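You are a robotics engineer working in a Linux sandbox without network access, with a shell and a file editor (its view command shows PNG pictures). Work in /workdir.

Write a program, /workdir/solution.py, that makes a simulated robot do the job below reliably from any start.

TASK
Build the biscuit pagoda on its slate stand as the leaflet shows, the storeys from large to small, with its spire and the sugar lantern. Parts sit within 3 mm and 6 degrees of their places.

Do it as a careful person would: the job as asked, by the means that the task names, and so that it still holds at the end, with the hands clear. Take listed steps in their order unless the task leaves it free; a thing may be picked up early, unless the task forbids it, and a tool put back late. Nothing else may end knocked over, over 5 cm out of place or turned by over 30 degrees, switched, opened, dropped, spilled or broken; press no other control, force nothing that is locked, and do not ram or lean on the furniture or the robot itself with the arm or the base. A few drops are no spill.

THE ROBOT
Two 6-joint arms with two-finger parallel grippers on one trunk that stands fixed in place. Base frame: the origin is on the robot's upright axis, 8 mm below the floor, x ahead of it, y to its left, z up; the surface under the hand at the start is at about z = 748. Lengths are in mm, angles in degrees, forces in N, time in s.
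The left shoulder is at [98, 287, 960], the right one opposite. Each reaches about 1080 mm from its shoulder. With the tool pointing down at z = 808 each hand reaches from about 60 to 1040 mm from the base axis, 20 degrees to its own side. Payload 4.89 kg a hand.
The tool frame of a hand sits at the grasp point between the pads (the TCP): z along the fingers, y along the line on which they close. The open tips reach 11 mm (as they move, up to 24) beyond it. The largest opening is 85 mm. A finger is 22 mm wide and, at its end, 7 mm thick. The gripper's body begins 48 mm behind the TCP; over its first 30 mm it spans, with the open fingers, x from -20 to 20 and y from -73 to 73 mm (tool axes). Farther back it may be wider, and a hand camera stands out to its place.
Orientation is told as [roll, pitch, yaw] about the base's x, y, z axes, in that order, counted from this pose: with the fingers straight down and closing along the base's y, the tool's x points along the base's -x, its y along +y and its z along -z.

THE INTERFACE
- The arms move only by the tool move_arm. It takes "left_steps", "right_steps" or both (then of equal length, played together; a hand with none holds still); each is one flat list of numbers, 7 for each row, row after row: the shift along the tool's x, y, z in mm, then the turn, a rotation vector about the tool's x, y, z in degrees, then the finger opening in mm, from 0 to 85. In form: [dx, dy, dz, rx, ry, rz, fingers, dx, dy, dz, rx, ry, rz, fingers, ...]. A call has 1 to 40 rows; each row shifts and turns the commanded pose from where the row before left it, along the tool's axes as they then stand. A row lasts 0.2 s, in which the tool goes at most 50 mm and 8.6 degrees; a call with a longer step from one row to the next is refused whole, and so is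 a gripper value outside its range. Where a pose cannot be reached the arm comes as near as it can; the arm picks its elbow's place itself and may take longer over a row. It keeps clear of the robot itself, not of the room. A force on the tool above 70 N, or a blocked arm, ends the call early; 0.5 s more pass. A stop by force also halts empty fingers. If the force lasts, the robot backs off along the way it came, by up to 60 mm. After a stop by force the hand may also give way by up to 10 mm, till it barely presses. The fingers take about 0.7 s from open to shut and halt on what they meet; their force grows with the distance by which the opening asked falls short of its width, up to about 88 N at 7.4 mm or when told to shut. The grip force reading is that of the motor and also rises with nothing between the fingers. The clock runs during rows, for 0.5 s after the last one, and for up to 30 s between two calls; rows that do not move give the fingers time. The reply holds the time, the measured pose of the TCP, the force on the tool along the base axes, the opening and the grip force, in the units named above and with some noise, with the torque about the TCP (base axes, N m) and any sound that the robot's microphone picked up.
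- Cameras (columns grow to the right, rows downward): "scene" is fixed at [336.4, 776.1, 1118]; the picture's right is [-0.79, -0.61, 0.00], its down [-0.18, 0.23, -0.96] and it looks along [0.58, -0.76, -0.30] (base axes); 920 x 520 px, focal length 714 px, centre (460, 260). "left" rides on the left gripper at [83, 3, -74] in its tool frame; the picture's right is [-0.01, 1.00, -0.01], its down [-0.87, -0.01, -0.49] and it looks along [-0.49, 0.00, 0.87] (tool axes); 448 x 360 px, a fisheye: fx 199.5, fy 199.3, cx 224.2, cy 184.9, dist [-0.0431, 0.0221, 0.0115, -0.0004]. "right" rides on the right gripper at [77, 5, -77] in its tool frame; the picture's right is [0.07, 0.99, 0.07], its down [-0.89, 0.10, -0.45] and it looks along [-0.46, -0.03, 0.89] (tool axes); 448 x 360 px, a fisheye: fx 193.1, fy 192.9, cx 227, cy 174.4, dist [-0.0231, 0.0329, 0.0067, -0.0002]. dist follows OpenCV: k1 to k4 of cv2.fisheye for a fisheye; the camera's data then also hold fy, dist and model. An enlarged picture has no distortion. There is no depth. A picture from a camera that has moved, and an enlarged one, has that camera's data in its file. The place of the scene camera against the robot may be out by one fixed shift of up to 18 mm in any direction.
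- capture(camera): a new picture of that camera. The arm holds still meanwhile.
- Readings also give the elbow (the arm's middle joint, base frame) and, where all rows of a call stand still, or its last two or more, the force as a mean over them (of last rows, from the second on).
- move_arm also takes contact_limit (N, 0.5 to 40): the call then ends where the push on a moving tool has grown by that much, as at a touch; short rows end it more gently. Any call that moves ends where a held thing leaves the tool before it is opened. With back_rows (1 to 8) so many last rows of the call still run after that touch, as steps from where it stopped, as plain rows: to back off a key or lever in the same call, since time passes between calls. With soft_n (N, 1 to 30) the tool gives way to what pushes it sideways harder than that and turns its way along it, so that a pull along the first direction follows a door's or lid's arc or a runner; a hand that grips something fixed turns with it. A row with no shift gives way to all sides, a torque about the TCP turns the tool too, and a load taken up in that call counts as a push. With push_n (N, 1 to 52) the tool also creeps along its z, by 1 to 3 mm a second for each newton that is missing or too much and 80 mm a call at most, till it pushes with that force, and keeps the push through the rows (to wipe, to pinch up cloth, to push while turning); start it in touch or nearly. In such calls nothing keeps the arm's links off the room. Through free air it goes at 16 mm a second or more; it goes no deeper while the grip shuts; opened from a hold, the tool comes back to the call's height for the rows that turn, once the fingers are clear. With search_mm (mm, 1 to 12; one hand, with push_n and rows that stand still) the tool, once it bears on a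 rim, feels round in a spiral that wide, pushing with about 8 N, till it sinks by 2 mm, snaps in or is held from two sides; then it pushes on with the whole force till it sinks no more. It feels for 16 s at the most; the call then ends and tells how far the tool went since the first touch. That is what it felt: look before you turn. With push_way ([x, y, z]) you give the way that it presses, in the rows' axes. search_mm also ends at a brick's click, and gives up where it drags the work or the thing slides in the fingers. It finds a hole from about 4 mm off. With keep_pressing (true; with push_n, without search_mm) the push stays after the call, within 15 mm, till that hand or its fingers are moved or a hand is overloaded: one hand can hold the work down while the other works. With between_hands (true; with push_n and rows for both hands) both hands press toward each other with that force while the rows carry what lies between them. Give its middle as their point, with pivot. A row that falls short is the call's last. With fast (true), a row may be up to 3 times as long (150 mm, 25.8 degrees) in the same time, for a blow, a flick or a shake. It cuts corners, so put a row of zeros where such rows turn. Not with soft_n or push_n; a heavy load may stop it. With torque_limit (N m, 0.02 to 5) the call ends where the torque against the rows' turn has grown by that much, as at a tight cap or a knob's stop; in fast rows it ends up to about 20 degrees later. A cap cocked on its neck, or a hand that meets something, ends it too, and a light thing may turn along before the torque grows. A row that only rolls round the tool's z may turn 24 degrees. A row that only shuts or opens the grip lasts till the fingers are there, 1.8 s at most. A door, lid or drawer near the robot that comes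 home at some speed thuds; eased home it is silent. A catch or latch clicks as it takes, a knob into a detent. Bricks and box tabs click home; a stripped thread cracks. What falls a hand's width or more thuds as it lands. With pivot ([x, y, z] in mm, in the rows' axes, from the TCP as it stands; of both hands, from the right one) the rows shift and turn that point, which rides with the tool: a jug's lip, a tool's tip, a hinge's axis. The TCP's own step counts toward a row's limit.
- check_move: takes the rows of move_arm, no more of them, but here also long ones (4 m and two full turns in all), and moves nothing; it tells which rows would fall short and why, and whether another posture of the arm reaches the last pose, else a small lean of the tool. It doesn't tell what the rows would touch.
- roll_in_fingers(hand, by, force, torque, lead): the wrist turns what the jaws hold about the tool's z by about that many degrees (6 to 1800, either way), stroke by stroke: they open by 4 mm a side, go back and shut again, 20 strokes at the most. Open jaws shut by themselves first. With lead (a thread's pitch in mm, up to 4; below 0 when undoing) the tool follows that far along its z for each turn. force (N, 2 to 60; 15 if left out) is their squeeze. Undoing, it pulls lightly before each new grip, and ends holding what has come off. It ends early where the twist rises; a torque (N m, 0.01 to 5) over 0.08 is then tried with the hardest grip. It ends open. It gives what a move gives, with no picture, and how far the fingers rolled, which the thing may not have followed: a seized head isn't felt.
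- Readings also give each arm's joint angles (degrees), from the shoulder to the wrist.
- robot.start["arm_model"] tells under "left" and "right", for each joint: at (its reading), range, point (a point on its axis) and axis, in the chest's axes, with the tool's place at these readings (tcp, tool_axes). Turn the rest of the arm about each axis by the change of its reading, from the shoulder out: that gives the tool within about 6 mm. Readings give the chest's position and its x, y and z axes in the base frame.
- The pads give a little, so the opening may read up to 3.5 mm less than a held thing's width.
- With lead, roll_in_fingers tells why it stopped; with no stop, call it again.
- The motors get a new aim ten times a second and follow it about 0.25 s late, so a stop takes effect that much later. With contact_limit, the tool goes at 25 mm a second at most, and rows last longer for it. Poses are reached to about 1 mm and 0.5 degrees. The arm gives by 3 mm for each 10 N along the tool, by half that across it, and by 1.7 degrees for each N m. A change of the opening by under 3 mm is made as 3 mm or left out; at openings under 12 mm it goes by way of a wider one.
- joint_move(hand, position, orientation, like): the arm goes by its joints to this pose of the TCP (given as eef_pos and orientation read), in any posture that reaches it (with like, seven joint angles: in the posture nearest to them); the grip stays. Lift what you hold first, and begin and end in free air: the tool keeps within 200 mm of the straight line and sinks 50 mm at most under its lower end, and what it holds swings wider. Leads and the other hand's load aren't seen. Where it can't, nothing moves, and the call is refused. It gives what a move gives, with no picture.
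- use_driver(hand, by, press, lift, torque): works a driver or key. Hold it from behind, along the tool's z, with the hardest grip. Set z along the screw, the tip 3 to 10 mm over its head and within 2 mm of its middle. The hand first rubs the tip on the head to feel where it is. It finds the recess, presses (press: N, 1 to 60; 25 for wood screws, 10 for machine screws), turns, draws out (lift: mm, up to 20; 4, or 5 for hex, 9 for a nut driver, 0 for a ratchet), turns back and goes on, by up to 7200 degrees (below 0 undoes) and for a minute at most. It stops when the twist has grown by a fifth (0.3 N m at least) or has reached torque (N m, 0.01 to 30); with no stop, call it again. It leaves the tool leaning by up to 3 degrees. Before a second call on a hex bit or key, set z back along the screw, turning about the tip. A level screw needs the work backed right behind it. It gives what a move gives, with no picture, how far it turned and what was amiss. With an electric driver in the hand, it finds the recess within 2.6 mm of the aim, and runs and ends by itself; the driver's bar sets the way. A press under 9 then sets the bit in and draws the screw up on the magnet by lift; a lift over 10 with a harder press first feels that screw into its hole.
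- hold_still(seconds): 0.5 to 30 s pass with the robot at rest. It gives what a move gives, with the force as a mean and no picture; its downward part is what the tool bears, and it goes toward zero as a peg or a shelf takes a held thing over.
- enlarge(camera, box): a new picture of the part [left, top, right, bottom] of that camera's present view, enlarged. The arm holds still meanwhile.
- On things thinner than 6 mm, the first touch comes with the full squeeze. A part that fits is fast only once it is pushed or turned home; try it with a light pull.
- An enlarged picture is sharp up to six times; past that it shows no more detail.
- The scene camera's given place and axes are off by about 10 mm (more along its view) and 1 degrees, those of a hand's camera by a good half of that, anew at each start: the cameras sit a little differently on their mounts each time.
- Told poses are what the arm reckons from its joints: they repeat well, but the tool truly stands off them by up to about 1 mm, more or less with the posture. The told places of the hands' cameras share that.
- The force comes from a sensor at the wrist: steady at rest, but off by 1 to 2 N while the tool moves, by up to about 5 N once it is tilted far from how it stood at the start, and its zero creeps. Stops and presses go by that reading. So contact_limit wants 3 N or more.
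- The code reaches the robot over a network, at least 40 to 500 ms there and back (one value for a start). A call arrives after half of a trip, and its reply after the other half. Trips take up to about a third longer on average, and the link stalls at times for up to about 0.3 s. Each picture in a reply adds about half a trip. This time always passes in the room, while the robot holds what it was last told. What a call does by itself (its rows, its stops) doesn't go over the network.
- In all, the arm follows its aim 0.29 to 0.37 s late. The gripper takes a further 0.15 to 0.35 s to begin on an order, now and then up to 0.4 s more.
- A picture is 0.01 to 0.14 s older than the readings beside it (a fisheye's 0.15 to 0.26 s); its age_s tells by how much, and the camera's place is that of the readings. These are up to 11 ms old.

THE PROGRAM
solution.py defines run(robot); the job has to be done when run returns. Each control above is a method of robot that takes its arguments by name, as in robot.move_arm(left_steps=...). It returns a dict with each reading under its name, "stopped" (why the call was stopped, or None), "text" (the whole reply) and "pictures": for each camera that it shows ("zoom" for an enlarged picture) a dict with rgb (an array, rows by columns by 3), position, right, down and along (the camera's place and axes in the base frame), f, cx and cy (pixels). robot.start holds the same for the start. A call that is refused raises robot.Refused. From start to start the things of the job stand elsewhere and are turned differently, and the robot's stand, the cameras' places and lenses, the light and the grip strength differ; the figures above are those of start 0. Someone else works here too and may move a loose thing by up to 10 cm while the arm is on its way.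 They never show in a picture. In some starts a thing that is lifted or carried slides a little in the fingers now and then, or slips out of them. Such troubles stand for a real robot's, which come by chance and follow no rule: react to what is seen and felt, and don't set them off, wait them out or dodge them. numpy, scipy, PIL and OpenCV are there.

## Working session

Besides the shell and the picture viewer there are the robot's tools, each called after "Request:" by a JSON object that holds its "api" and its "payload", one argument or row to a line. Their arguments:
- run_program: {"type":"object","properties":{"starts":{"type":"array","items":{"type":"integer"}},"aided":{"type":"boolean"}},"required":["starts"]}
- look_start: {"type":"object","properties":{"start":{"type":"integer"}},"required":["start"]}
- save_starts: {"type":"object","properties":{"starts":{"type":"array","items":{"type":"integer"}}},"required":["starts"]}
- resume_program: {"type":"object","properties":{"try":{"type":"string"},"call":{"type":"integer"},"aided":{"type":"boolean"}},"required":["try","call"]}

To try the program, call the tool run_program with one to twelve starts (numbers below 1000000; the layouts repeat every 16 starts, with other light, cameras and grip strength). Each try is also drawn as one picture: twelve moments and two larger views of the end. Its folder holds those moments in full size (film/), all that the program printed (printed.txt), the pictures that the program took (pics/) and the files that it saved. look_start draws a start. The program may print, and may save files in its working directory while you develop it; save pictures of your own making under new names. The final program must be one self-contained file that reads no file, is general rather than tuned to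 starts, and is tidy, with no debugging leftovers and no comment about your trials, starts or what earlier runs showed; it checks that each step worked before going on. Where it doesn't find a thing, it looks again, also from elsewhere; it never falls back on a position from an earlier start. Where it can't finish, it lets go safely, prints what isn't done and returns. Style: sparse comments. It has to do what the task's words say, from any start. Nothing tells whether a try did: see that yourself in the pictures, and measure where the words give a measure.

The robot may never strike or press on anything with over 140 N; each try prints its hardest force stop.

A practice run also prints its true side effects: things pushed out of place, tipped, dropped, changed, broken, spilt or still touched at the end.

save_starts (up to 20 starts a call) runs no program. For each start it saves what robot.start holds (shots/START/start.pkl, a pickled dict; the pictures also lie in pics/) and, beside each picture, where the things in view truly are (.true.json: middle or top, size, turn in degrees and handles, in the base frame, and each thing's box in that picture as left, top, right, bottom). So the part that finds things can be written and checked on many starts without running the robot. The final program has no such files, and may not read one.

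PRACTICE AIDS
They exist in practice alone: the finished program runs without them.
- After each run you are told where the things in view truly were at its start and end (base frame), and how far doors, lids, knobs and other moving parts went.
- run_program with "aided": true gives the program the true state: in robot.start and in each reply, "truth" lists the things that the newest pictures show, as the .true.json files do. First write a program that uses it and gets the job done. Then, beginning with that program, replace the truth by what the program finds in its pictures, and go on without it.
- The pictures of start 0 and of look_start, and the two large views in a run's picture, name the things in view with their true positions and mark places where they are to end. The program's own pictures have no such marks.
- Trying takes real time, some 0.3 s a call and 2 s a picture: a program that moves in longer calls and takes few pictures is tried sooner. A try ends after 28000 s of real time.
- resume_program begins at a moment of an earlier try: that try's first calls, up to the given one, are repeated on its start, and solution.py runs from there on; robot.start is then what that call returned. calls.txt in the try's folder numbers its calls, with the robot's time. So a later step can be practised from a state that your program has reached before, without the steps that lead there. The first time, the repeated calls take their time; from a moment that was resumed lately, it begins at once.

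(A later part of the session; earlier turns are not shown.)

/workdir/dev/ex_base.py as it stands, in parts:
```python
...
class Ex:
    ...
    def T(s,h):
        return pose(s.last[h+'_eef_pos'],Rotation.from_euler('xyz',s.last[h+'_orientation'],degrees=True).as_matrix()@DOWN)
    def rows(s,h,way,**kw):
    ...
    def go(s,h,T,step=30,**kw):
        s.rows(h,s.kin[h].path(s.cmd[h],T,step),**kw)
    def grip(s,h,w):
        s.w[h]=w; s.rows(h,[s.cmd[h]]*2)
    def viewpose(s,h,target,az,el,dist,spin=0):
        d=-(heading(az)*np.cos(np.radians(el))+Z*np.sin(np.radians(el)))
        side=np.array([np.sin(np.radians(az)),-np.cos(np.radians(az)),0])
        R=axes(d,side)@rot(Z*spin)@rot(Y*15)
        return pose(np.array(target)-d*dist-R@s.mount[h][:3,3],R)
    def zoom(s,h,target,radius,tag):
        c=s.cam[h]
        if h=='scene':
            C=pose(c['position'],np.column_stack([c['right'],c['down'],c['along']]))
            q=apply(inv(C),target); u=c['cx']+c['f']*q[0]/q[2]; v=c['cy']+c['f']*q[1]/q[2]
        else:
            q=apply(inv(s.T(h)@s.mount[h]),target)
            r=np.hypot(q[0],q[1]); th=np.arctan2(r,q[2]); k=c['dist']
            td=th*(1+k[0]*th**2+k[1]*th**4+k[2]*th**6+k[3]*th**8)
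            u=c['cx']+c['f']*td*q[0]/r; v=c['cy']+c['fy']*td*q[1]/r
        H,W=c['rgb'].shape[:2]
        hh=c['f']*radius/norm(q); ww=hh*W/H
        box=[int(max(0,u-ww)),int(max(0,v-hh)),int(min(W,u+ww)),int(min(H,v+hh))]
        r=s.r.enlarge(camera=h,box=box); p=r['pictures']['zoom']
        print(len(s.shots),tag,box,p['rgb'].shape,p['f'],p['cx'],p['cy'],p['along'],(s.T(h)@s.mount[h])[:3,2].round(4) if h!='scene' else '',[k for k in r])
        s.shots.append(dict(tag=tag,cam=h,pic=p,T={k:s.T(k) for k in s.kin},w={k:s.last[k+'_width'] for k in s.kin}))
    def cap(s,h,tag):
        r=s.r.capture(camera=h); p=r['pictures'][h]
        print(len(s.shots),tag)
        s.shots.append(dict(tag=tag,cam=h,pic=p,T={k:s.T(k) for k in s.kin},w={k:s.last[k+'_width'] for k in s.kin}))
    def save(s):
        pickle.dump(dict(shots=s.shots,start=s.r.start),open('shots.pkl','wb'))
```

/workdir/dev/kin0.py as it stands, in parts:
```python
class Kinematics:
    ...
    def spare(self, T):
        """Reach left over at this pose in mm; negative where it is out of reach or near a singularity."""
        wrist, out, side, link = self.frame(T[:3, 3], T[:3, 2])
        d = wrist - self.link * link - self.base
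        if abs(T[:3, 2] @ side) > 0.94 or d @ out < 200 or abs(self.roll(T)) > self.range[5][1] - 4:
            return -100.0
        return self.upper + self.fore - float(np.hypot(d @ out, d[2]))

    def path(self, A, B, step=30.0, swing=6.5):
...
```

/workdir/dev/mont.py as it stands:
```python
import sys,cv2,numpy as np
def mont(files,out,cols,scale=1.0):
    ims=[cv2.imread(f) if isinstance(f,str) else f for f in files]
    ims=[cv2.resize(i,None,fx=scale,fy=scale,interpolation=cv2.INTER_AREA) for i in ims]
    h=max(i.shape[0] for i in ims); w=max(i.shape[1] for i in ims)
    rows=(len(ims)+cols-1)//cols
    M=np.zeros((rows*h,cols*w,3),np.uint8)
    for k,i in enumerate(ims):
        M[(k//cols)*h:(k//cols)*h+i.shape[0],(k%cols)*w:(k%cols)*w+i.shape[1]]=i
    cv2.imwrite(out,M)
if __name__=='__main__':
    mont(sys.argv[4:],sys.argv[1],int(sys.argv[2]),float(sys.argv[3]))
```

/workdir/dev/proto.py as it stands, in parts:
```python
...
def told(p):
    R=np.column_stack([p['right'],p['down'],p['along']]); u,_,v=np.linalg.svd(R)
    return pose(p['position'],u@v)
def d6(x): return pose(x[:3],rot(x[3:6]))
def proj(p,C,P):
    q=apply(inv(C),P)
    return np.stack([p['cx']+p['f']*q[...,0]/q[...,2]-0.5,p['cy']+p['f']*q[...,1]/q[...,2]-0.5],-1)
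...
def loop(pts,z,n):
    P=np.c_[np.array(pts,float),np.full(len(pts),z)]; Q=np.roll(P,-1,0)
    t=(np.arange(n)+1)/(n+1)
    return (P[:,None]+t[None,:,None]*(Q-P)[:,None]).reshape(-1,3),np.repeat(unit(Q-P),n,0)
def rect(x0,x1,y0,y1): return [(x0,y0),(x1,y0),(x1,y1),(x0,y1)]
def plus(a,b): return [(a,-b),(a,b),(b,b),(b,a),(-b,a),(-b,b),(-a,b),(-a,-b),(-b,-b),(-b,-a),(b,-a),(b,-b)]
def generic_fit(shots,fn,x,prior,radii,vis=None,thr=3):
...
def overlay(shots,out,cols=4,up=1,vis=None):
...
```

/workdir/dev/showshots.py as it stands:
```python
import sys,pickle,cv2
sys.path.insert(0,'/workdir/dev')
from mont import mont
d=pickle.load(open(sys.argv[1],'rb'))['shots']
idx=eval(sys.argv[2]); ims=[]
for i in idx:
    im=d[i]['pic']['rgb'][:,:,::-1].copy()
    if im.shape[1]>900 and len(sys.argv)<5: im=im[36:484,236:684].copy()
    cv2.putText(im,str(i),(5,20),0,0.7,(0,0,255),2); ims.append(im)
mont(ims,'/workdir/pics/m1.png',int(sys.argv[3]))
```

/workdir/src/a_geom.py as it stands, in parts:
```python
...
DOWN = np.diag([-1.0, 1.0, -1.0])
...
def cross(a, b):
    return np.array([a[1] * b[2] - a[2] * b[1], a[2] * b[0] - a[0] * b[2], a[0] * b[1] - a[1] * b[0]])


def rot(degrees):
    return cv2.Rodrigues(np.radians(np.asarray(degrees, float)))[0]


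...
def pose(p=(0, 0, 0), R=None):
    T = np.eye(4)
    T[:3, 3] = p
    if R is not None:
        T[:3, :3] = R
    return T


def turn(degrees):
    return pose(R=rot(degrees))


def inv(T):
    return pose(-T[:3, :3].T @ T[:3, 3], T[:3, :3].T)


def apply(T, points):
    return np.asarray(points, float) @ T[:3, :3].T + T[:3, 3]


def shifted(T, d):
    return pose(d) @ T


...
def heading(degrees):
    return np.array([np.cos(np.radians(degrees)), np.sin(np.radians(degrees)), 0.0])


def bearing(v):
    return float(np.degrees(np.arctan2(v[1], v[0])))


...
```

```bash
cd /workdir; python3 - <<'E'
s=open('dev/ex_base.py').read()
s=s.replace("        s.rows(h,s.kin[h].path(s.cmd[h],T,step),**kw)\n","        way=s.kin[h].path(s.cmd[h],T,step)\n        if min(s.kin[h].spare(w) for w in way)<3:\n            print('SKIP',T[:3,3]); return False\n        s.rows(h,way,**kw); return True\n")
s=s.replace("print(len(s.shots),tag,box,p['rgb'].shape,p['f'],p['cx'],p['cy'],p['along'],(s.T(h)@s.mount[h])[:3,2].round(4) if h!='scene' else '',[k for k in r])","print(len(s.shots),tag,box,p['f'],p['cx'],p['cy'],p['position'],p['along'])")
open('dev/ex_base.py','w').write(s)
E
cat > dev/ex2.py <<'E'
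def run(robot):
    e=Ex(robot)
    tr=robot.start['truth']
    get=lambda n,t=None:[x for x in tr if x['name'].startswith(n) and (t is None or x['tilt']==t)][0]
    try:
        st=get('slate'); c=np.array(st['centre'])-23.4*heading(st['yaw']); c[2]=st['foot_top_z'][1]
        home={h:e.cmd[h] for h in e.kin}
        for h,a0 in [('left',160),('right',218)]:
            for az,el,d,sp,off in [(a0,65,190,0,(0,0,0)),(a0,65,340,0,(0,0,0)),(a0,65,220,0,90*heading(a0+90)),(a0,65,220,0,90*heading(a0-90)),(a0,65,220,0,-60*heading(a0)),(a0,40,230,0,(0,0,0)),(a0-50,55,220,0,(0,0,0)),(a0+50,55,220,0,(0,0,0)),(a0,70,220,90,(0,0,0)),(a0,70,220,-90,(0,0,0)),(a0,80,220,-160,(0,0,0)),(a0,65,190,0,(0,0,0))]:
                if e.go(h,e.viewpose(h,c+off,az,el,d,sp)):
                    e.zoom(h,c,45,'plinth0')
                    e.last=robot.hold_still(seconds=1)
                    e.zoom(h,c,45,'plinth'); e.zoom(h,c,85,'stand')
            e.go(h,home[h])
        e.zoom('scene',c,70,'stand')
        h='left'; b=get('large wall',180); c=np.array(b['centre'])
        G=pose(c+[0,0,24.5+2],rot(Z*b['yaw'])@DOWN)
        e.go(h,shifted(G,[0,0,80])); e.grip(h,30); e.cap(h,'pre'); e.go(h,G,10); e.cap(h,'at'); e.grip(h,3); e.grip(h,3); e.go(h,shifted(G,[0,0,100]),10); e.cap(h,'held')
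        P=np.array([720,60,960.])
        e.go(h,pose(P,DOWN)); e.zoom(h,P-[0,0,25],45,'inhand')
        for az,el,d in [(270,15,240),(235,15,240),(250,40,260)]:
            if e.go('right',e.viewpose('right',P-[0,0,25],az,el,d,90)):
                e.zoom('right',P-[0,0,25],42,'held wall'); e.zoom('right',P+[0,0,50],120,'hand')
        e.go(h,pose(P,rot(Z*60)@DOWN)); e.zoom('right',P-[0,0,25],42,'held wall'); e.zoom('right',P+[0,0,50],120,'hand')
        e.go('right',home['right'])
        e.go(h,shifted(G,[0,0,100])); e.go(h,shifted(G,[0,0,10]),15); e.go(h,G,1,contact_limit=4); e.grip(h,30); e.go(h,shifted(G,[0,0,100]),15)
        e.go(h,home[h])
        h='right'; b=get('small choc'); c=np.array(b['centre']); c[2]=b['foot_top_z'][1]
        G=pose(c+[0,0,14],rot(Z*b['yaw'])@DOWN)
        e.go(h,shifted(G,[0,0,80])); e.grip(h,65); e.cap(h,'pre'); e.go(h,G,10); e.cap(h,'at'); e.grip(h,42); e.grip(h,42); e.zoom('scene',c,50,'grip'); e.go(h,shifted(G,[0,0,100]),10); e.cap(h,'held')
        P=np.array([720,0,1000.]); T=pose(P,rot(X*50)@DOWN)
        e.go(h,T); e.zoom(h,apply(T,[10,0,25]),60,'inhand')
        for az,el,d in [(90,5,260),(125,5,260),(100,-15,250)]:
            if e.go('left',e.viewpose('left',apply(T,[0,0,35]),az,el,d,-90)):
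                e.zoom('left',apply(T,[0,0,35]),62,'held roof')
        e.go('left',home['left'])
        e.go(h,shifted(G,[0,0,100])); e.go(h,shifted(G,[0,0,10]),15); e.go(h,G,1,contact_limit=4); e.grip(h,65); e.go(h,shifted(G,[0,0,100]),15)
        e.go(h,home[h])
        h='left'; P=np.array([720,280,900.]); az=bearing(P-e.cam['scene']['position'])
        for yaw,ws in [(az,[85,60,30,0]),(az+90,[0,85])]:
            e.go(h,pose(P,rot(heading(az+90)*14)@rot(Z*yaw)@DOWN))
            for w in ws:
                e.grip(h,w); e.zoom('scene',apply(e.T(h),[0,0,-60]),100,'grip%d'%w)
                if yaw==az: e.zoom(h,apply(e.T(h),[0,0,10]),55,'fingers')
    finally:
        e.save()
E
cat src/a_geom.py dev/kin0.py dev/ex_base.py dev/ex2.py > solution.py
```

```text
(no output)
```

Request:
{"api": "run_program", "payload": {
  "starts": [0],
  "aided": true
}}

```text
start 0: the program ran to its end; ended at 221 s after 163 calls; force stops 0; side effects: none; picture: runs/005_start0/film.png
truly, at the start (base frame, mm): slate pagoda stand middle [799.0, 161.0, 771.0], turned -105.0 degrees; large wall biscuit middle [745.0, 346.0, 793.0], turned 76.0 degrees; large chocolate roof middle [908.0, -77.0, 772.0], turned 176.0 degrees; large wall biscuit middle [950.0, 421.0, 793.0], turned 76.0 degrees; middle wall biscuit middle [863.0, 443.0, 793.0], turned 76.0 degrees; small wall biscuit middle [775.0, 465.0, 793.0], turned 76.0 degrees; middle chocolate roof middle [888.0, -216.0, 772.0], turned 169.0 degrees; small wall biscuit middle [833.0, 324.0, 793.0], turned 76.0 degrees; small chocolate roof middle [732.0, -56.0, 772.0], turned 36.0 degrees; middle wall biscuit middle [920.0, 302.0, 793.0], turned 76.0 degrees; gilded chocolate spire middle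 [652.0, -166.0, 785.0], turned 119.0 degrees; sugar lantern middle [821.0, -284.0, 791.0], turned -80.0 degrees; ornament holder middle [756.0, -200.0, 767.0], turned -90.0 degrees; biscuit holder middle [848.0, 383.0, 766.0], turned -104.0 degrees
truly, at the end (base frame, mm): slate pagoda stand middle [799.0, 161.0, 771.0], turned -105.0 degrees; large wall biscuit middle [745.0, 346.0, 793.0], turned 76.0 degrees; large chocolate roof middle [908.0, -77.0, 772.0], turned 176.0 degrees; large wall biscuit middle [950.0, 421.0, 793.0], turned 76.0 degrees; middle wall biscuit middle [863.0, 443.0, 793.0], turned 76.0 degrees; small wall biscuit middle [775.0, 465.0, 793.0], turned 76.0 degrees; middle chocolate roof middle [888.0, -216.0, 772.0], turned 169.0 degrees; small wall biscuit middle [833.0, 324.0, 793.0], turned 76.0 degrees; small chocolate roof middle [732.0, -56.0, 772.0], turned 36.0 degrees; middle wall biscuit middle [920.0, 302.0, 793.0], turned 76.0 degrees; gilded chocolate spire middle [652.0, -166.0, 785.0], turned 119.0 degrees; sugar lantern middle [821.0, -284.0, 791.0], turned -80.0 degrees; white prep board middle [830.0, 149.0, 754.0], turned -90.0 degrees; biscuit holder middle [848.0, 383.0, 766.0], turned -104.0 degrees; ornament holder middle [756.0, -200.0, 767.0], turned -90.0 degrees; leaflet middle [1147.0, 130.0, 880.0], turned -87.0 degrees
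7] roll -17.8 spare 160 F [0.1, -0.3, -2.0] 46.0 40.0 None []
right t 203.7 err [-0.3 -0.7 -0.4] [ 0.1  0.2 -0. ] q [18.2, 48.3, 0.0, 72.9, 121.0, 89.8, -17.7] roll -17.8 spare 160 F [-0.2, -0.3, 0.2] 64.8 0.1 None []
right t 205.8 err [-0.4 -0.3 -0.8] [ 0.1  0.2 -0. ] q [18.3, 42.1, 0.0, 68.2, 110.1, 89.8, -17.7] roll -17.7 spare 140 F [0.1, 0.4, 0.0] 64.8 0.0 None []
right t 208.2 err [-0.5 -0.3 -0.2] [-0.  -0.1 -0.3] q [21.2, 14.1, 0.0, 90.6, 104.6, 90.0, 21.5] roll 21.5 spare 241 F [-0.1, 0.0, -0.4] 64.8 0.0 None []
SKIP [720. 280. 900.]
left t 210.2 err [-0.3 -1.   7. ] [-0.01 -0.26  0.01] q [-10.9, 71.4, 0.0, 38.7, -22.2, 21.8, -134.4] roll -134.5 spare 46 F [2.1, 5.1, -1.0] 84.7 0.1 None []
75 grip85 [269, 134, 629, 338] 1820.9 488.0 321.2 [ 336.4  776.1 1118. ] [ 0.5837 -0.7561 -0.2959]
76 fingers [102, 144, 334, 331] 258.6 240.0 111.7 [677.9 264.  919.6] [ 0.4101 -0.8766  0.2522]
left t 212.3 err [-0.3 -1.   7. ] [-0.01 -0.26 -0.09] q [-10.9, 71.4, 0.0, 38.7, -22.2, 21.8, -134.4] roll -134.3 spare 46 F [1.9, 5.2, -1.1] 60.0 0.2 None []
77 grip60 [269, 134, 629, 338] 1820.9 488.0 321.2 [ 336.4  776.1 1118. ] [ 0.5837 -0.7561 -0.2959]
78 fingers [102, 144, 334, 331] 258.6 240.0 111.7 [677.9 264.  919.6] [ 0.4101 -0.8766  0.2522]
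left t 214.6 err [-0.3 -1.   7. ] [-0.01 -0.26 -0.09] q [-10.9, 71.4, 0.0, 38.7, -22.2, 21.8, -134.4] roll -134.3 spare 46 F [2.2, 5.0, -0.9] 30.0 0.1 None []
79 grip30 [269, 134, 629, 338] 1820.9 488.0 321.2 [ 336.4  776.1 1118. ] [ 0.5837 -0.7561 -0.2959]
80 fingers [102, 144, 334, 331] 258.6 240.0 111.7 [677.9 264.  919.6] [ 0.41   -0.8766  0.2522]
left t 216.9 err [-0.3 -1.   7. ] [-0.01 -0.26 -0.09] q [-10.9, 71.4, 0.0, 38.7, -22.2, 21.8, -134.4] roll -134.3 spare 46 F [1.9, 5.0, -1.0] 0.0 70.3 None []
81 grip0 [269, 134, 629, 338] 1820.9 488.0 321.2 [ 336.4  776.1 1118. ] [ 0.5837 -0.7561 -0.2959]
82 fingers [102, 144, 334, 331] 258.6 240.0 111.7 [677.9 264.  919.6] [ 0.4101 -0.8766  0.2522]
SKIP [720. 280. 900.]
left t 218.6 err [-0.3 -1.   7. ] [-0.01 -0.26  0.01] q [-10.9, 71.4, 0.0, 38.7, -22.2, 21.8, -134.4] roll -134.5 spare 46 F [2.2, 4.9, -1.2] 0.0 69.8 None []
83 grip0 [269, 134, 629, 338] 1820.9 488.0 321.2 [ 336.4  776.1 1118. ] [ 0.5837 -0.7561 -0.2959]
left t 220.9 err [-0.3 -1.   7. ] [-0.01 -0.26  0.01] q [-10.9, 71.4, 0.0, 38.7, -22.2, 21.8, -134.4] roll -134.5 spare 46 F [2.1, 5.0, -0.8] 84.7 0.1 None []
84 grip85 [269, 134, 629, 338] 1820.9 488.0 321.2 [ 336.4  776.1 1118. ] [ 0.5837 -0.7561 -0.2959]
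```

```bash
cd /workdir; sed -n '1,8p' runs/005_start0/printed.txt | cut -c1-150; grep -nE "SKIP" runs/005_start0/printed.txt; awk '/ pre$/{f=1} f' runs/005_start0/printed.txt | sed -E 's/ q \[[^]]*\] roll [-0-9.]+//' | cut -c1-118 | grep -vE "^[0-9]+ (hand|grip|fing)" | head -52
```

```text
left t 3.5 err [-0.2 -0.4  0.1] [0.1  0.28 0.1 ] q [7.6, 42.1, 0.0, 71.5, 123.1, 87.9, -12.1] roll -12.1 spare 155 F [-0.3, 0.3, 0.4] 85.1 0.1 None []
0 plinth0 [165, 87, 282, 182] 668.8 226.7 416.5 [729.2 210.3 954.1] [ 0.5977 -0.2148 -0.7725]
1 plinth [165, 87, 282, 181] 668.8 226.7 418.0 [729.3 210.6 954.3] [ 0.5981 -0.2149 -0.7721]
2 stand [112, 45, 334, 223] 281.1 227.0 334.6 [729.3 210.5 954.3] [ 0.5981 -0.2149 -0.7722]
left t 7.8 err [ 0.1 -0.1 -0.3] [0.03 0.09 0.2 ] q [6.4, 27.4, 0.0, 74.9, 111.9, 87.7, -13.2] roll -13.2 spare 168 F [-0.1, 0.1, -0.3] 85.1 0.0 None [
3 plinth0 [190, 108, 256, 161] 1263.3 232.4 561.7 [ 669.   232.3 1090.8] [ 0.5984 -0.2148 -0.7718]
4 plinth [190, 108, 256, 161] 1263.3 232.4 561.7 [ 669.2  232.2 1090.6] [ 0.5981 -0.2147 -0.7721]
5 stand [161, 84, 285, 184] 624.3 228.5 408.1 [ 669.2  232.2 1090.6] [ 0.5981 -0.2147 -0.7721]
50:SKIP [814.72939928 184.30736811 892.13094381]
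55:SKIP [860.14810001 105.58070681 919.32017742]
56:SKIP [749.32903445 247.42264246 919.32017742]
57:SKIP [852.01921245 213.44136315 919.32017742]
82:SKIP [814.72939928 184.30736811 892.13094381]
99:SKIP [682.19083168 -87.87271553 967.6771241 ]
127:SKIP [674.28483145 198.76620398 995.73362871]
130:SKIP [ 571.8  427.3 1079. ]
137:SKIP [720. 280. 900.]
150:SKIP [720. 280. 900.]
58 pre
left t 133.6 err [-0.3 -0.3  0.2] [ 0.1  -0.02  0.1 ] spare 232 F [0.2, -0.1, 0.4] 29.6 0.1 None []
59 at
left t 135.5 err [-0.3 -0.4  0.4] [ 0.1  -0.02  0.1 ] spare 232 F [0.1, 0.1, 0.2] 5.1 82.4 None []
left t 136.6 err [-0.3 -0.4  0.4] [ 0.1  -0.02  0.1 ] spare 232 F [0.2, 0.1, 0.2] 4.4 82.0 None []
left t 139.4 err [-0.4 -0.3 -0.1] [ 0.07 -0.12  0.1 ] spare 207 F [0.3, -0.2, -0.1] 4.4 81.3 None []
60 held
left t 142.9 err [-0.5  0.   0. ] [ 0.1 -0.   0. ] spare 133 F [0.1, 0.5, 0.1] 4.4 81.7 None []
61 inhand [132, 152, 305, 292] 422.6 241.2 121.9 [ 636.3   63.  1033.2] [ 0.4943  0.0016 -0.8693]
right t 147.1 err [-0.2  0.2  0. ] [-0.2   0.01 -0.2 ] spare 95 F [0.4, 0.1, 1.6] 85.1 0.0 None []
62 held wall [195, 99, 279, 167] 954.0 168.7 444.7 [ 719.7 -171.5  997.1] [ 0.2134  0.9341 -0.2863]
SKIP [682.19083168 -87.87271553 967.6771241 ]
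right t 149.8 err [ 0.5 -0.7 -1. ] [ 0.07 -0.39 -0.12] spare 208 F [0.7, -1.2, 0.8] 85.1 0.1 None []
64 held wall [198, 101, 276, 164] 1033.6 164.7 464.2 [ 651.9 -127.9 1100.7] [ 0.4525  0.6134 -0.6473]
left t 153.1 err [-0.6 -0.4  0.1] [0.14 0.04 0.  ] spare 133 F [0.1, -0.4, 0.2] 4.4 81.2 None []
66 held wall [198, 102, 276, 164] 1033.6 164.7 461.2 [ 652.3 -127.5 1101.3] [ 0.4474  0.6109 -0.6531]
right t 156.2 err [-0.4 -0.1 -0.7] [-0.   0.  -0.1] spare 241 F [-0.3, -0.1, -0.2] 85.1 0.0 None []
left t 159.0 err [-1.   0.2  0.3] [ 0.02 -0.32 -0.2 ] spare 207 F [-0.1, -0.5, 0.2] 4.4 81.0 None []
left t 161.0 err [-0.3 -0.1  0.9] [ 0.15 -0.24 -0.2 ] spare 230 F [0.0, 0.2, 0.2] 4.4 81.3 None []
left t 163.2 err [-0.2  0.   6.5] [ 0.15 -0.24 -0.2 ] spare 232 F [0.0, 0.2, 0.9] 4.4 81.8 stopped in row 8 (left hand
left t 164.8 err [-0.2 -0.1  6.6] [ 0.15 -0.24 -0.2 ] spare 232 F [-0.1, 0.0, 0.8] 30.0 0.4 None []
left t 166.9 err [-0.5 -0.2  6.6] [ 0.15 -0.24 -0.2 ] spare 207 F [-0.1, -0.2, -0.3] 30.0 0.2 None []
left t 170.3 err [-0.8 -0.1  7.2] [-0.1  0.  -0.2] spare 283 F [0.1, 0.0, -0.1] 30.0 0.1 None []
right t 172.9 err [ 0.  -0.3 -1.3] [ 0.08  0.06 -0.1 ] spare 145 F [-0.1, -0.3, 0.4] 85.1 0.1 None []
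right t 174.5 err [-0.2 -0.5 -0.4] [ 0.1  0.2 -0.1] spare 145 F [-0.1, -0.4, 0.2] 65.2 0.1 None []
68 pre
right t 177.1 err [-0.6 -0.5 -0.9] [ 0.1  0.2 -0.1] spare 160 F [-0.3, 0.0, 0.3] 65.2 0.0 None []
69 at
right t 179.8 err [-0.6 -0.6 -0.6] [ 0.16  0.12 -0.1 ] spare 160 F [0.1, 0.4, 0.3] 46.0 39.3 None []
right t 180.9 err [-0.6 -0.6 -0.6] [ 0.16  0.12 -0.1 ] spare 160 F [0.1, 0.5, -0.1] 46.0 39.0 None []
right t 184.1 err [-0.6 -0.5 -0.8] [ 0.1  0.2 -0.1] spare 140 F [0.2, 0.0, -2.4] 46.0 39.0 None []
71 held
right t 187.2 err [-0.1 -0.9 -0.4] [ 0.   0.1 -0.3] spare 202 F [0.7, -0.1, -2.0] 46.0 39.0 None []
72 inhand [105, 98, 342, 288] 273.6 232.6 182.5 [ 644.1  -55.4 1052.8] [ 0.4584  0.6585 -0.5969]
left t 192.2 err [-0.7 -0.8  6.9] [0.09 0.09 0.34] spare 48 F [1.7, 4.9, -0.8] 30.0 0.0 None []
73 held roof [169, 86, 287, 181] 661.1 208.3 419.0 [ 719.2  284.9 1006.3] [ 0.2587 -0.9623 -0.0844]
SKIP [674.28483145 198.76620398 995.73362871]
left t 194.3 err [-0.2 -0.9  7.3] [ 0.09 -0.27  0.12] spare 46 F [2.4, 5.5, -0.8] 30.0 0.1 None []
74 held roof [166, 84, 290, 184] 623.7 208.9 408.6 [677.9 264.2 919.5] [ 0.4109 -0.8762  0.2521]
SKIP [ 571.8  427.3 1079. ]
right t 197.3 err [-0.2 -0.4 -0.3] [ 0.04  0.28 -0.  ] spare 140 F [-0.1, 0.3, -2.1] 46.0 39.4 None []
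right t 199.3 err [-0.5 -0.7 -0.8] [ 0.1  0.2 -0. ] spare 158 F [0.0, -0.1, -2.0] 46.0 39.2 None []
right t 202.1 err [-0.2 -0.7 -0.5] [ 0.1  0.2 -0. ] spare 160 F [0.1, -0.3, -2.0] 46.0 40.0 None []
right t 203.7 err [-0.3 -0.7 -0.4] [ 0.1  0.2 -0. ] spare 160 F [-0.2, -0.3, 0.2] 64.8 0.1 None []
right t 205.8 err [-0.4 -0.3 -0.8] [ 0.1  0.2 -0. ] spare 140 F [0.1, 0.4, 0.0] 64.8 0.0 None []
right t 208.2 err [-0.5 -0.3 -0.2] [-0.  -0.1 -0.3] spare 241 F [-0.1, 0.0, -0.4] 64.8 0.0 None []
SKIP [720. 280. 900.]
left t 210.2 err [-0.3 -1.   7. ] [-0.01 -0.26  0.01] spare 46 F [2.1, 5.1, -1.0] 84.7 0.1 None []
left t 212.3 err [-0.3 -1.   7. ] [-0.01 -0.26 -0.09] spare 46 F [1.9, 5.2, -1.1] 60.0 0.2 None []
left t 214.6 err [-0.3 -1.   7. ] [-0.01 -0.26 -0.09] spare 46 F [2.2, 5.0, -0.9] 30.0 0.1 None []
left t 216.9 err [-0.3 -1.   7. ] [-0.01 -0.26 -0.09] spare 46 F [1.9, 5.0, -1.0] 0.0 70.3 None []
SKIP [720. 280. 900.]
```

View /workdir/runs/005_start0/film.png

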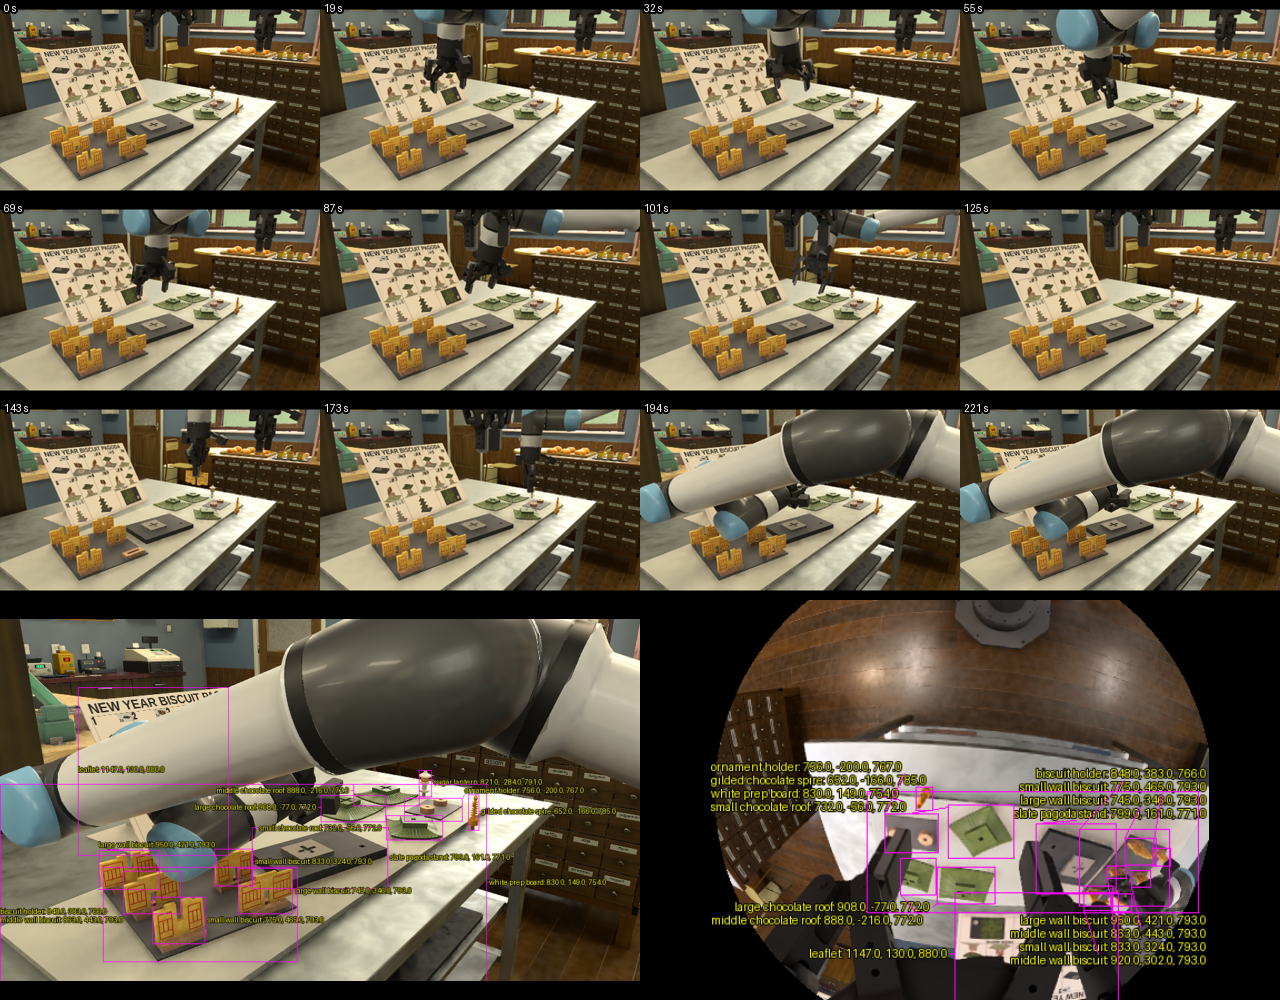

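```bash
cd /workdir; grep "stopped in" runs/005_start0/printed.txt | cut -c150-; python3 dev/showshots.py runs/005_start0/shots.pkl "[58,59,61,62,63,64,67,69,70,72,73,74,76,78,80,82]" 4; cp pics/m1.png pics/m2.png
cat > dev/fit_stand.py <<'E'
exec(open('/workdir/dev/proto.py').read())
S=pickle.load(open('runs/005_start0/shots.pkl','rb'))['shots']
def model(q):
    a,b,h,x0,x1,y,dz,hx,hy,hw=q
    L=[loop(plus(a,b),0,4),loop(rect(-h,h,-h,h),0,14),loop(rect(x0,x1,-y,y),-dz,20),loop(rect(hx-hw,hx+hw,hy-hw,hy+hw),-dz,3)]
    return np.vstack([l[0] for l in L]),np.vstack([l[1] for l in L])
for cam in ['left','right']:
    shots=[s for s in S if s['cam']==cam and s['tag'] in('plinth','stand')]; grp=[i//2 for i in range(len(shots))]; G=len(shots)//2
    def fn(x):
        T=pose([804.7,184.4,782],rot(Z*-105))@d6(x[:6]); P,D=model(x[12:22]); out=[]
        for s,g in zip(shots,grp):
            C=shifted(told(s['pic']),x[25+6*g:28+6*g])@turn(x[28+6*g:31+6*g])@d6(x[6:12])
            q=apply(inv(C)@T,P); q[:,:2]=q[:,:2]*(1+x[22]/100)+x[23:25]/200*q[:,2:]
            out.append((C,apply(C,q),D@T[:3,:3].T))
        return out
    x0=np.r_[np.zeros(12),[17,3.7,31.5,-76,122,66,8,95,-33,3.9],np.zeros(3+6*G)]
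    w=np.r_[np.zeros(6),np.full(6,.5),np.full(13,100),np.full(6*G,300)]
    def vis(x,k,C,P):
        D=fn(x)[k][2]; n=np.cross(D,Z); ok=np.ones(len(P),bool)
        ok[104:184]=(((C[:3,3]-P)*n).sum(1)<0)[104:184]
        return ok
    x=generic_fit(shots,fn,x0,lambda x:(x-x0)*w,[35,35,25,15,10],vis)
    w[12:22]=0.01
    x=generic_fit(shots,fn,x,lambda x:(x-x0)*w,[8,6,4,3,2],vis)
    print(x[:6],x[6:12],x[12:25])
    w[25:]=np.tile([3,3,3,15,15,15],G); w[22:25]=1
    x=generic_fit(shots,fn,x,lambda x:(x-x0)*w,[3,2],vis)
    print(x[:6],x[6:12],x[12:25]); print(x[25:].reshape(-1,6))
    pickle.dump(x,open('dev/x_%s.pkl'%cam,'wb'))
    if cam=='left': overlay(shots[:8],fn(x))
E
time python3 dev/fit_stand.py
```

```text
pped in row 8 (left hand): the force on the tool changed by as much as was asked; the commanded pose now lies on the row's line, as far along as the tool got []
35 med 0.676; 35 med 0.501; 25 med 0.474; 15 med 0.47; 10 med 0.485; 
8 med 0.143; 6 med 0.138; 4 med 0.136; 3 med 0.135; 2 med 0.135; 
[-0.19  0.02  0.36 -0.04  0.09  0.47] [ -0.68  -2.8  -11.93  -0.89   0.49  -0.18] [ 17.59   3.76  32.19 -75.77 123.17  66.17   7.82  94.87 -33.01   4.29   0.    -0.    -0.  ]
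3 med 0.088; 2 med 0.081; 
[-0.09  0.39 -0.48 -0.14  0.1   0.44] [ -0.84  -2.73 -10.39  -0.75   0.49  -0.14] [ 17.56   3.76  32.14 -75.66 122.99  66.14   7.88  94.7  -32.94   4.27  -0.08  -0.05  -0.03]
[[-0.03 -0.02  0.15 -0.01  0.    0.  ]
 [ 0.32 -0.14 -0.18 -0.03 -0.   -0.01]
 [ 0.07  0.07 -0.06 -0.   -0.    0.01]
 [-0.05 -0.05  0.25 -0.02 -0.    0.01]
 [-0.09  0.03 -0.19  0.01 -0.   -0.  ]
 [-0.29  0.11 -0.04  0.03 -0.01  0.  ]
 [-0.09  0.24  0.04  0.03  0.01  0.  ]
 [ 0.11 -0.11 -0.13  0.01 -0.02  0.  ]
 [ 0.02 -0.11  0.09 -0.02  0.02  0.  ]
 [ 0.03  0.07  0.05 -0.01 -0.01 -0.01]
 [ 0.01 -0.11 -0.05  0.01  0.02  0.  ]
 [-0.01  0.02  0.07 -0.   -0.01 -0.  ]]
35 med 1.326; 35 med 0.712; 25 med 0.541; 15 med 0.548; 10 med 0.566; 
8 med 0.148; 6 med 0.142; 4 med 0.145; 3 med 0.143; 2 med 0.14; 
[ 0.48  0.33 -0.04 -0.25  0.14  0.28] [-4.98 -6.64 -0.17  0.05 -0.26  0.53] [ 17.52   3.73  32.15 -75.48 122.84  66.1    7.84  94.52 -33.02   4.17  -0.     0.     0.  ]
3 med 0.098; 2 med 0.091; 
[ 0.52  0.33  0.07 -0.24  0.05  0.37] [-5.27 -6.37 -0.21  0.06 -0.11  0.44] [ 17.51   3.73  32.12 -75.48 122.71  66.03   7.87  94.43 -33.     4.17   0.09   0.19   0.12]
[[ 0.05 -0.04  0.04 -0.   -0.01 -0.02]
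 [ 0.    0.03  0.05  0.    0.    0.01]
 [-0.07 -0.12  0.04  0.01 -0.01 -0.  ]
 [ 0.04  0.05 -0.25 -0.    0.    0.01]
 [-0.12  0.03  0.22 -0.01  0.01  0.01]
 [ 0.04  0.06 -0.24 -0.    0.01 -0.  ]
 [ 0.04 -0.02  0.14  0.01  0.    0.  ]]
real	0m9.539s
user	0m10.203s
sys	0m0.348s
```

View /workdir/pics/m2.png

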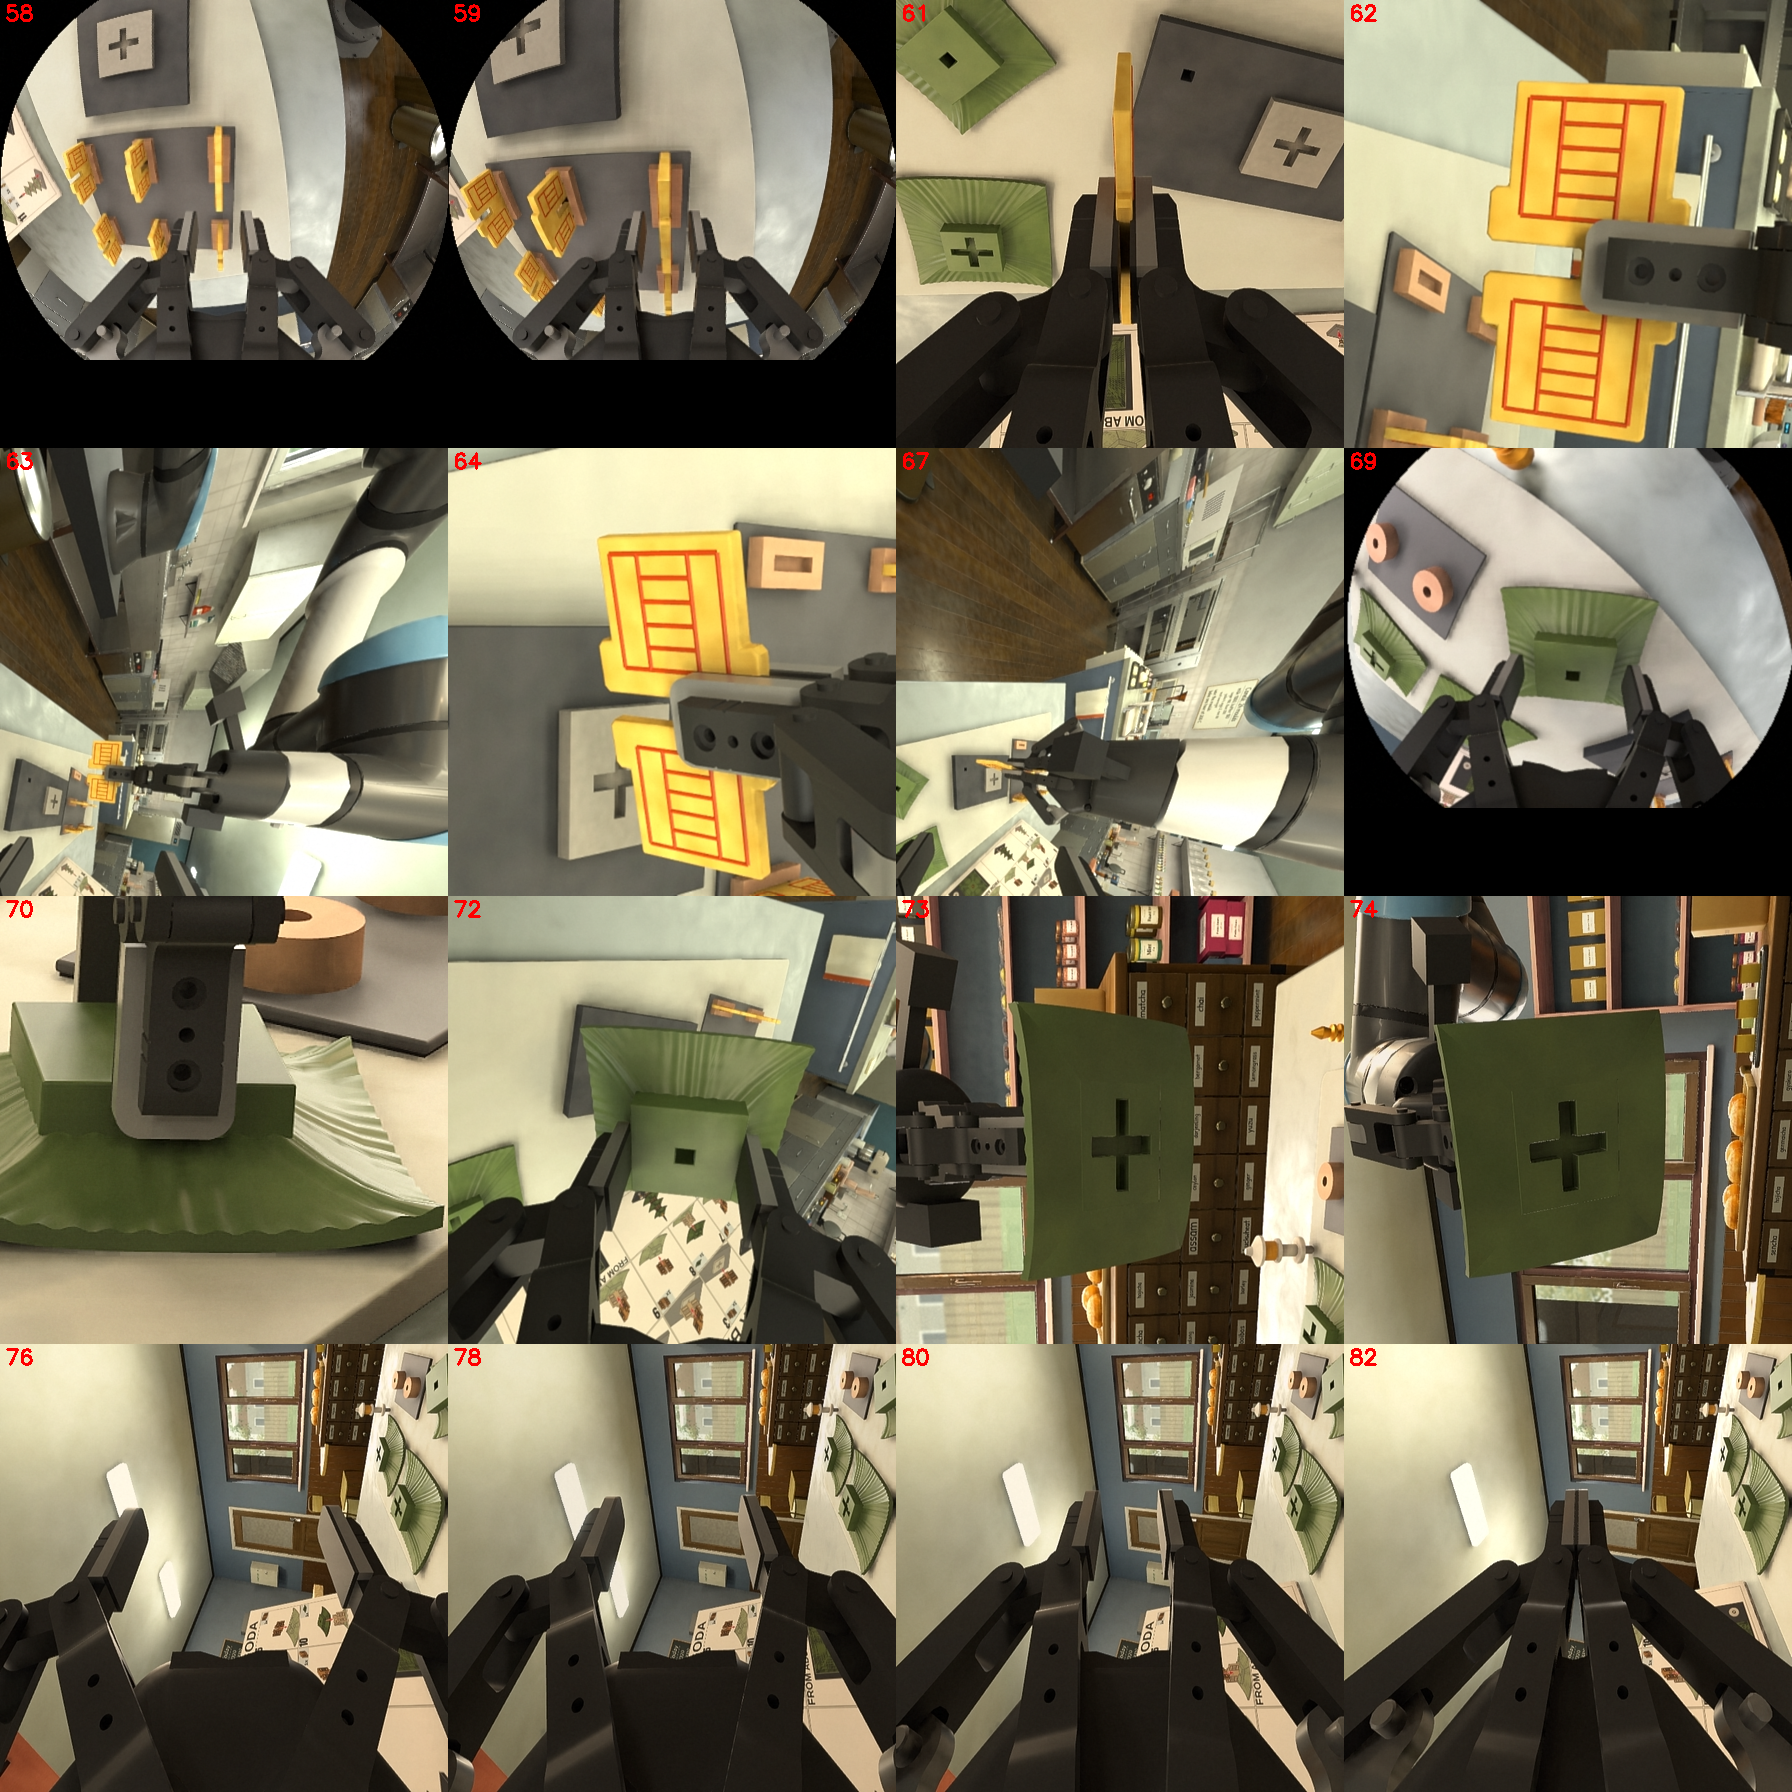

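```bash
cd /workdir
cat > dev/rect.py <<'E'
exec(open('/workdir/dev/proto.py').read())
S4=pickle.load(open('runs/004_start0/shots.pkl','rb'))['shots']; S5=pickle.load(open('runs/005_start0/shots.pkl','rb'))['shots']
MO={c:d6(pickle.load(open('dev/x_%s.pkl'%c,'rb'))[6:12]) for c in('left','right')}; MO['scene']=np.eye(4)
sc=0.9455
def rectify(s,O,ex,ez,hw,hh,k=9):
    xs=np.arange(-hw*k,hw*k)/k; zs=-np.arange(-hh*k,hh*k)/k
    P=O+sc*(xs[None,:,None]*ex+zs[:,None,None]*ez)
    uv=proj(s['pic'],told(s['pic'])@MO[s['cam']],P).astype(np.float32)
    im=cv2.remap(s['pic']['rgb'][:,:,::-1].copy(),uv[...,0],uv[...,1],cv2.INTER_CUBIC)
    for x in range(-hw,hw,5):
        for z in range(-hh,hh,5):
            cv2.circle(im,((x+hw)*k,(hh-z)*k),2 if x%10==0 and z%10==0 else 1,(255,0,0),-1)
    for z in range(-hh,hh,5):
        if z%10==0: cv2.putText(im,str(z),(0,(hh-z)*k+4),0,0.4,(255,0,0))
    for x in range(-hw,hw,5):
        if x%10==0: cv2.putText(im,str(x),((x+hw)*k-8,12),0,0.4,(255,0,0))
    return im
if __name__=='__main__':
    a=rectify(S5[62],np.array([720,56.7,933.5]),X,Z,50,30)
    b=rectify(S4[18],np.array([775,465,793])+3.3*heading(166),heading(76),Z,50,30)
    ims=[]
    for i,c in[(32,[652,-166,785]),(36,[821,-284,791])]:
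        v=np.array(c)-S4[i]['pic']['position']; ex=heading(bearing(v)-90)
        ims.append(rectify(S4[i],np.array(c)-14*ex+13*Z,ex,Z,20,45,12))
    cv2.imwrite('pics/m1.png',np.hstack([np.vstack([a,b])]+ims))
E
python3 dev/rect.py
```

```text
(no output)
```

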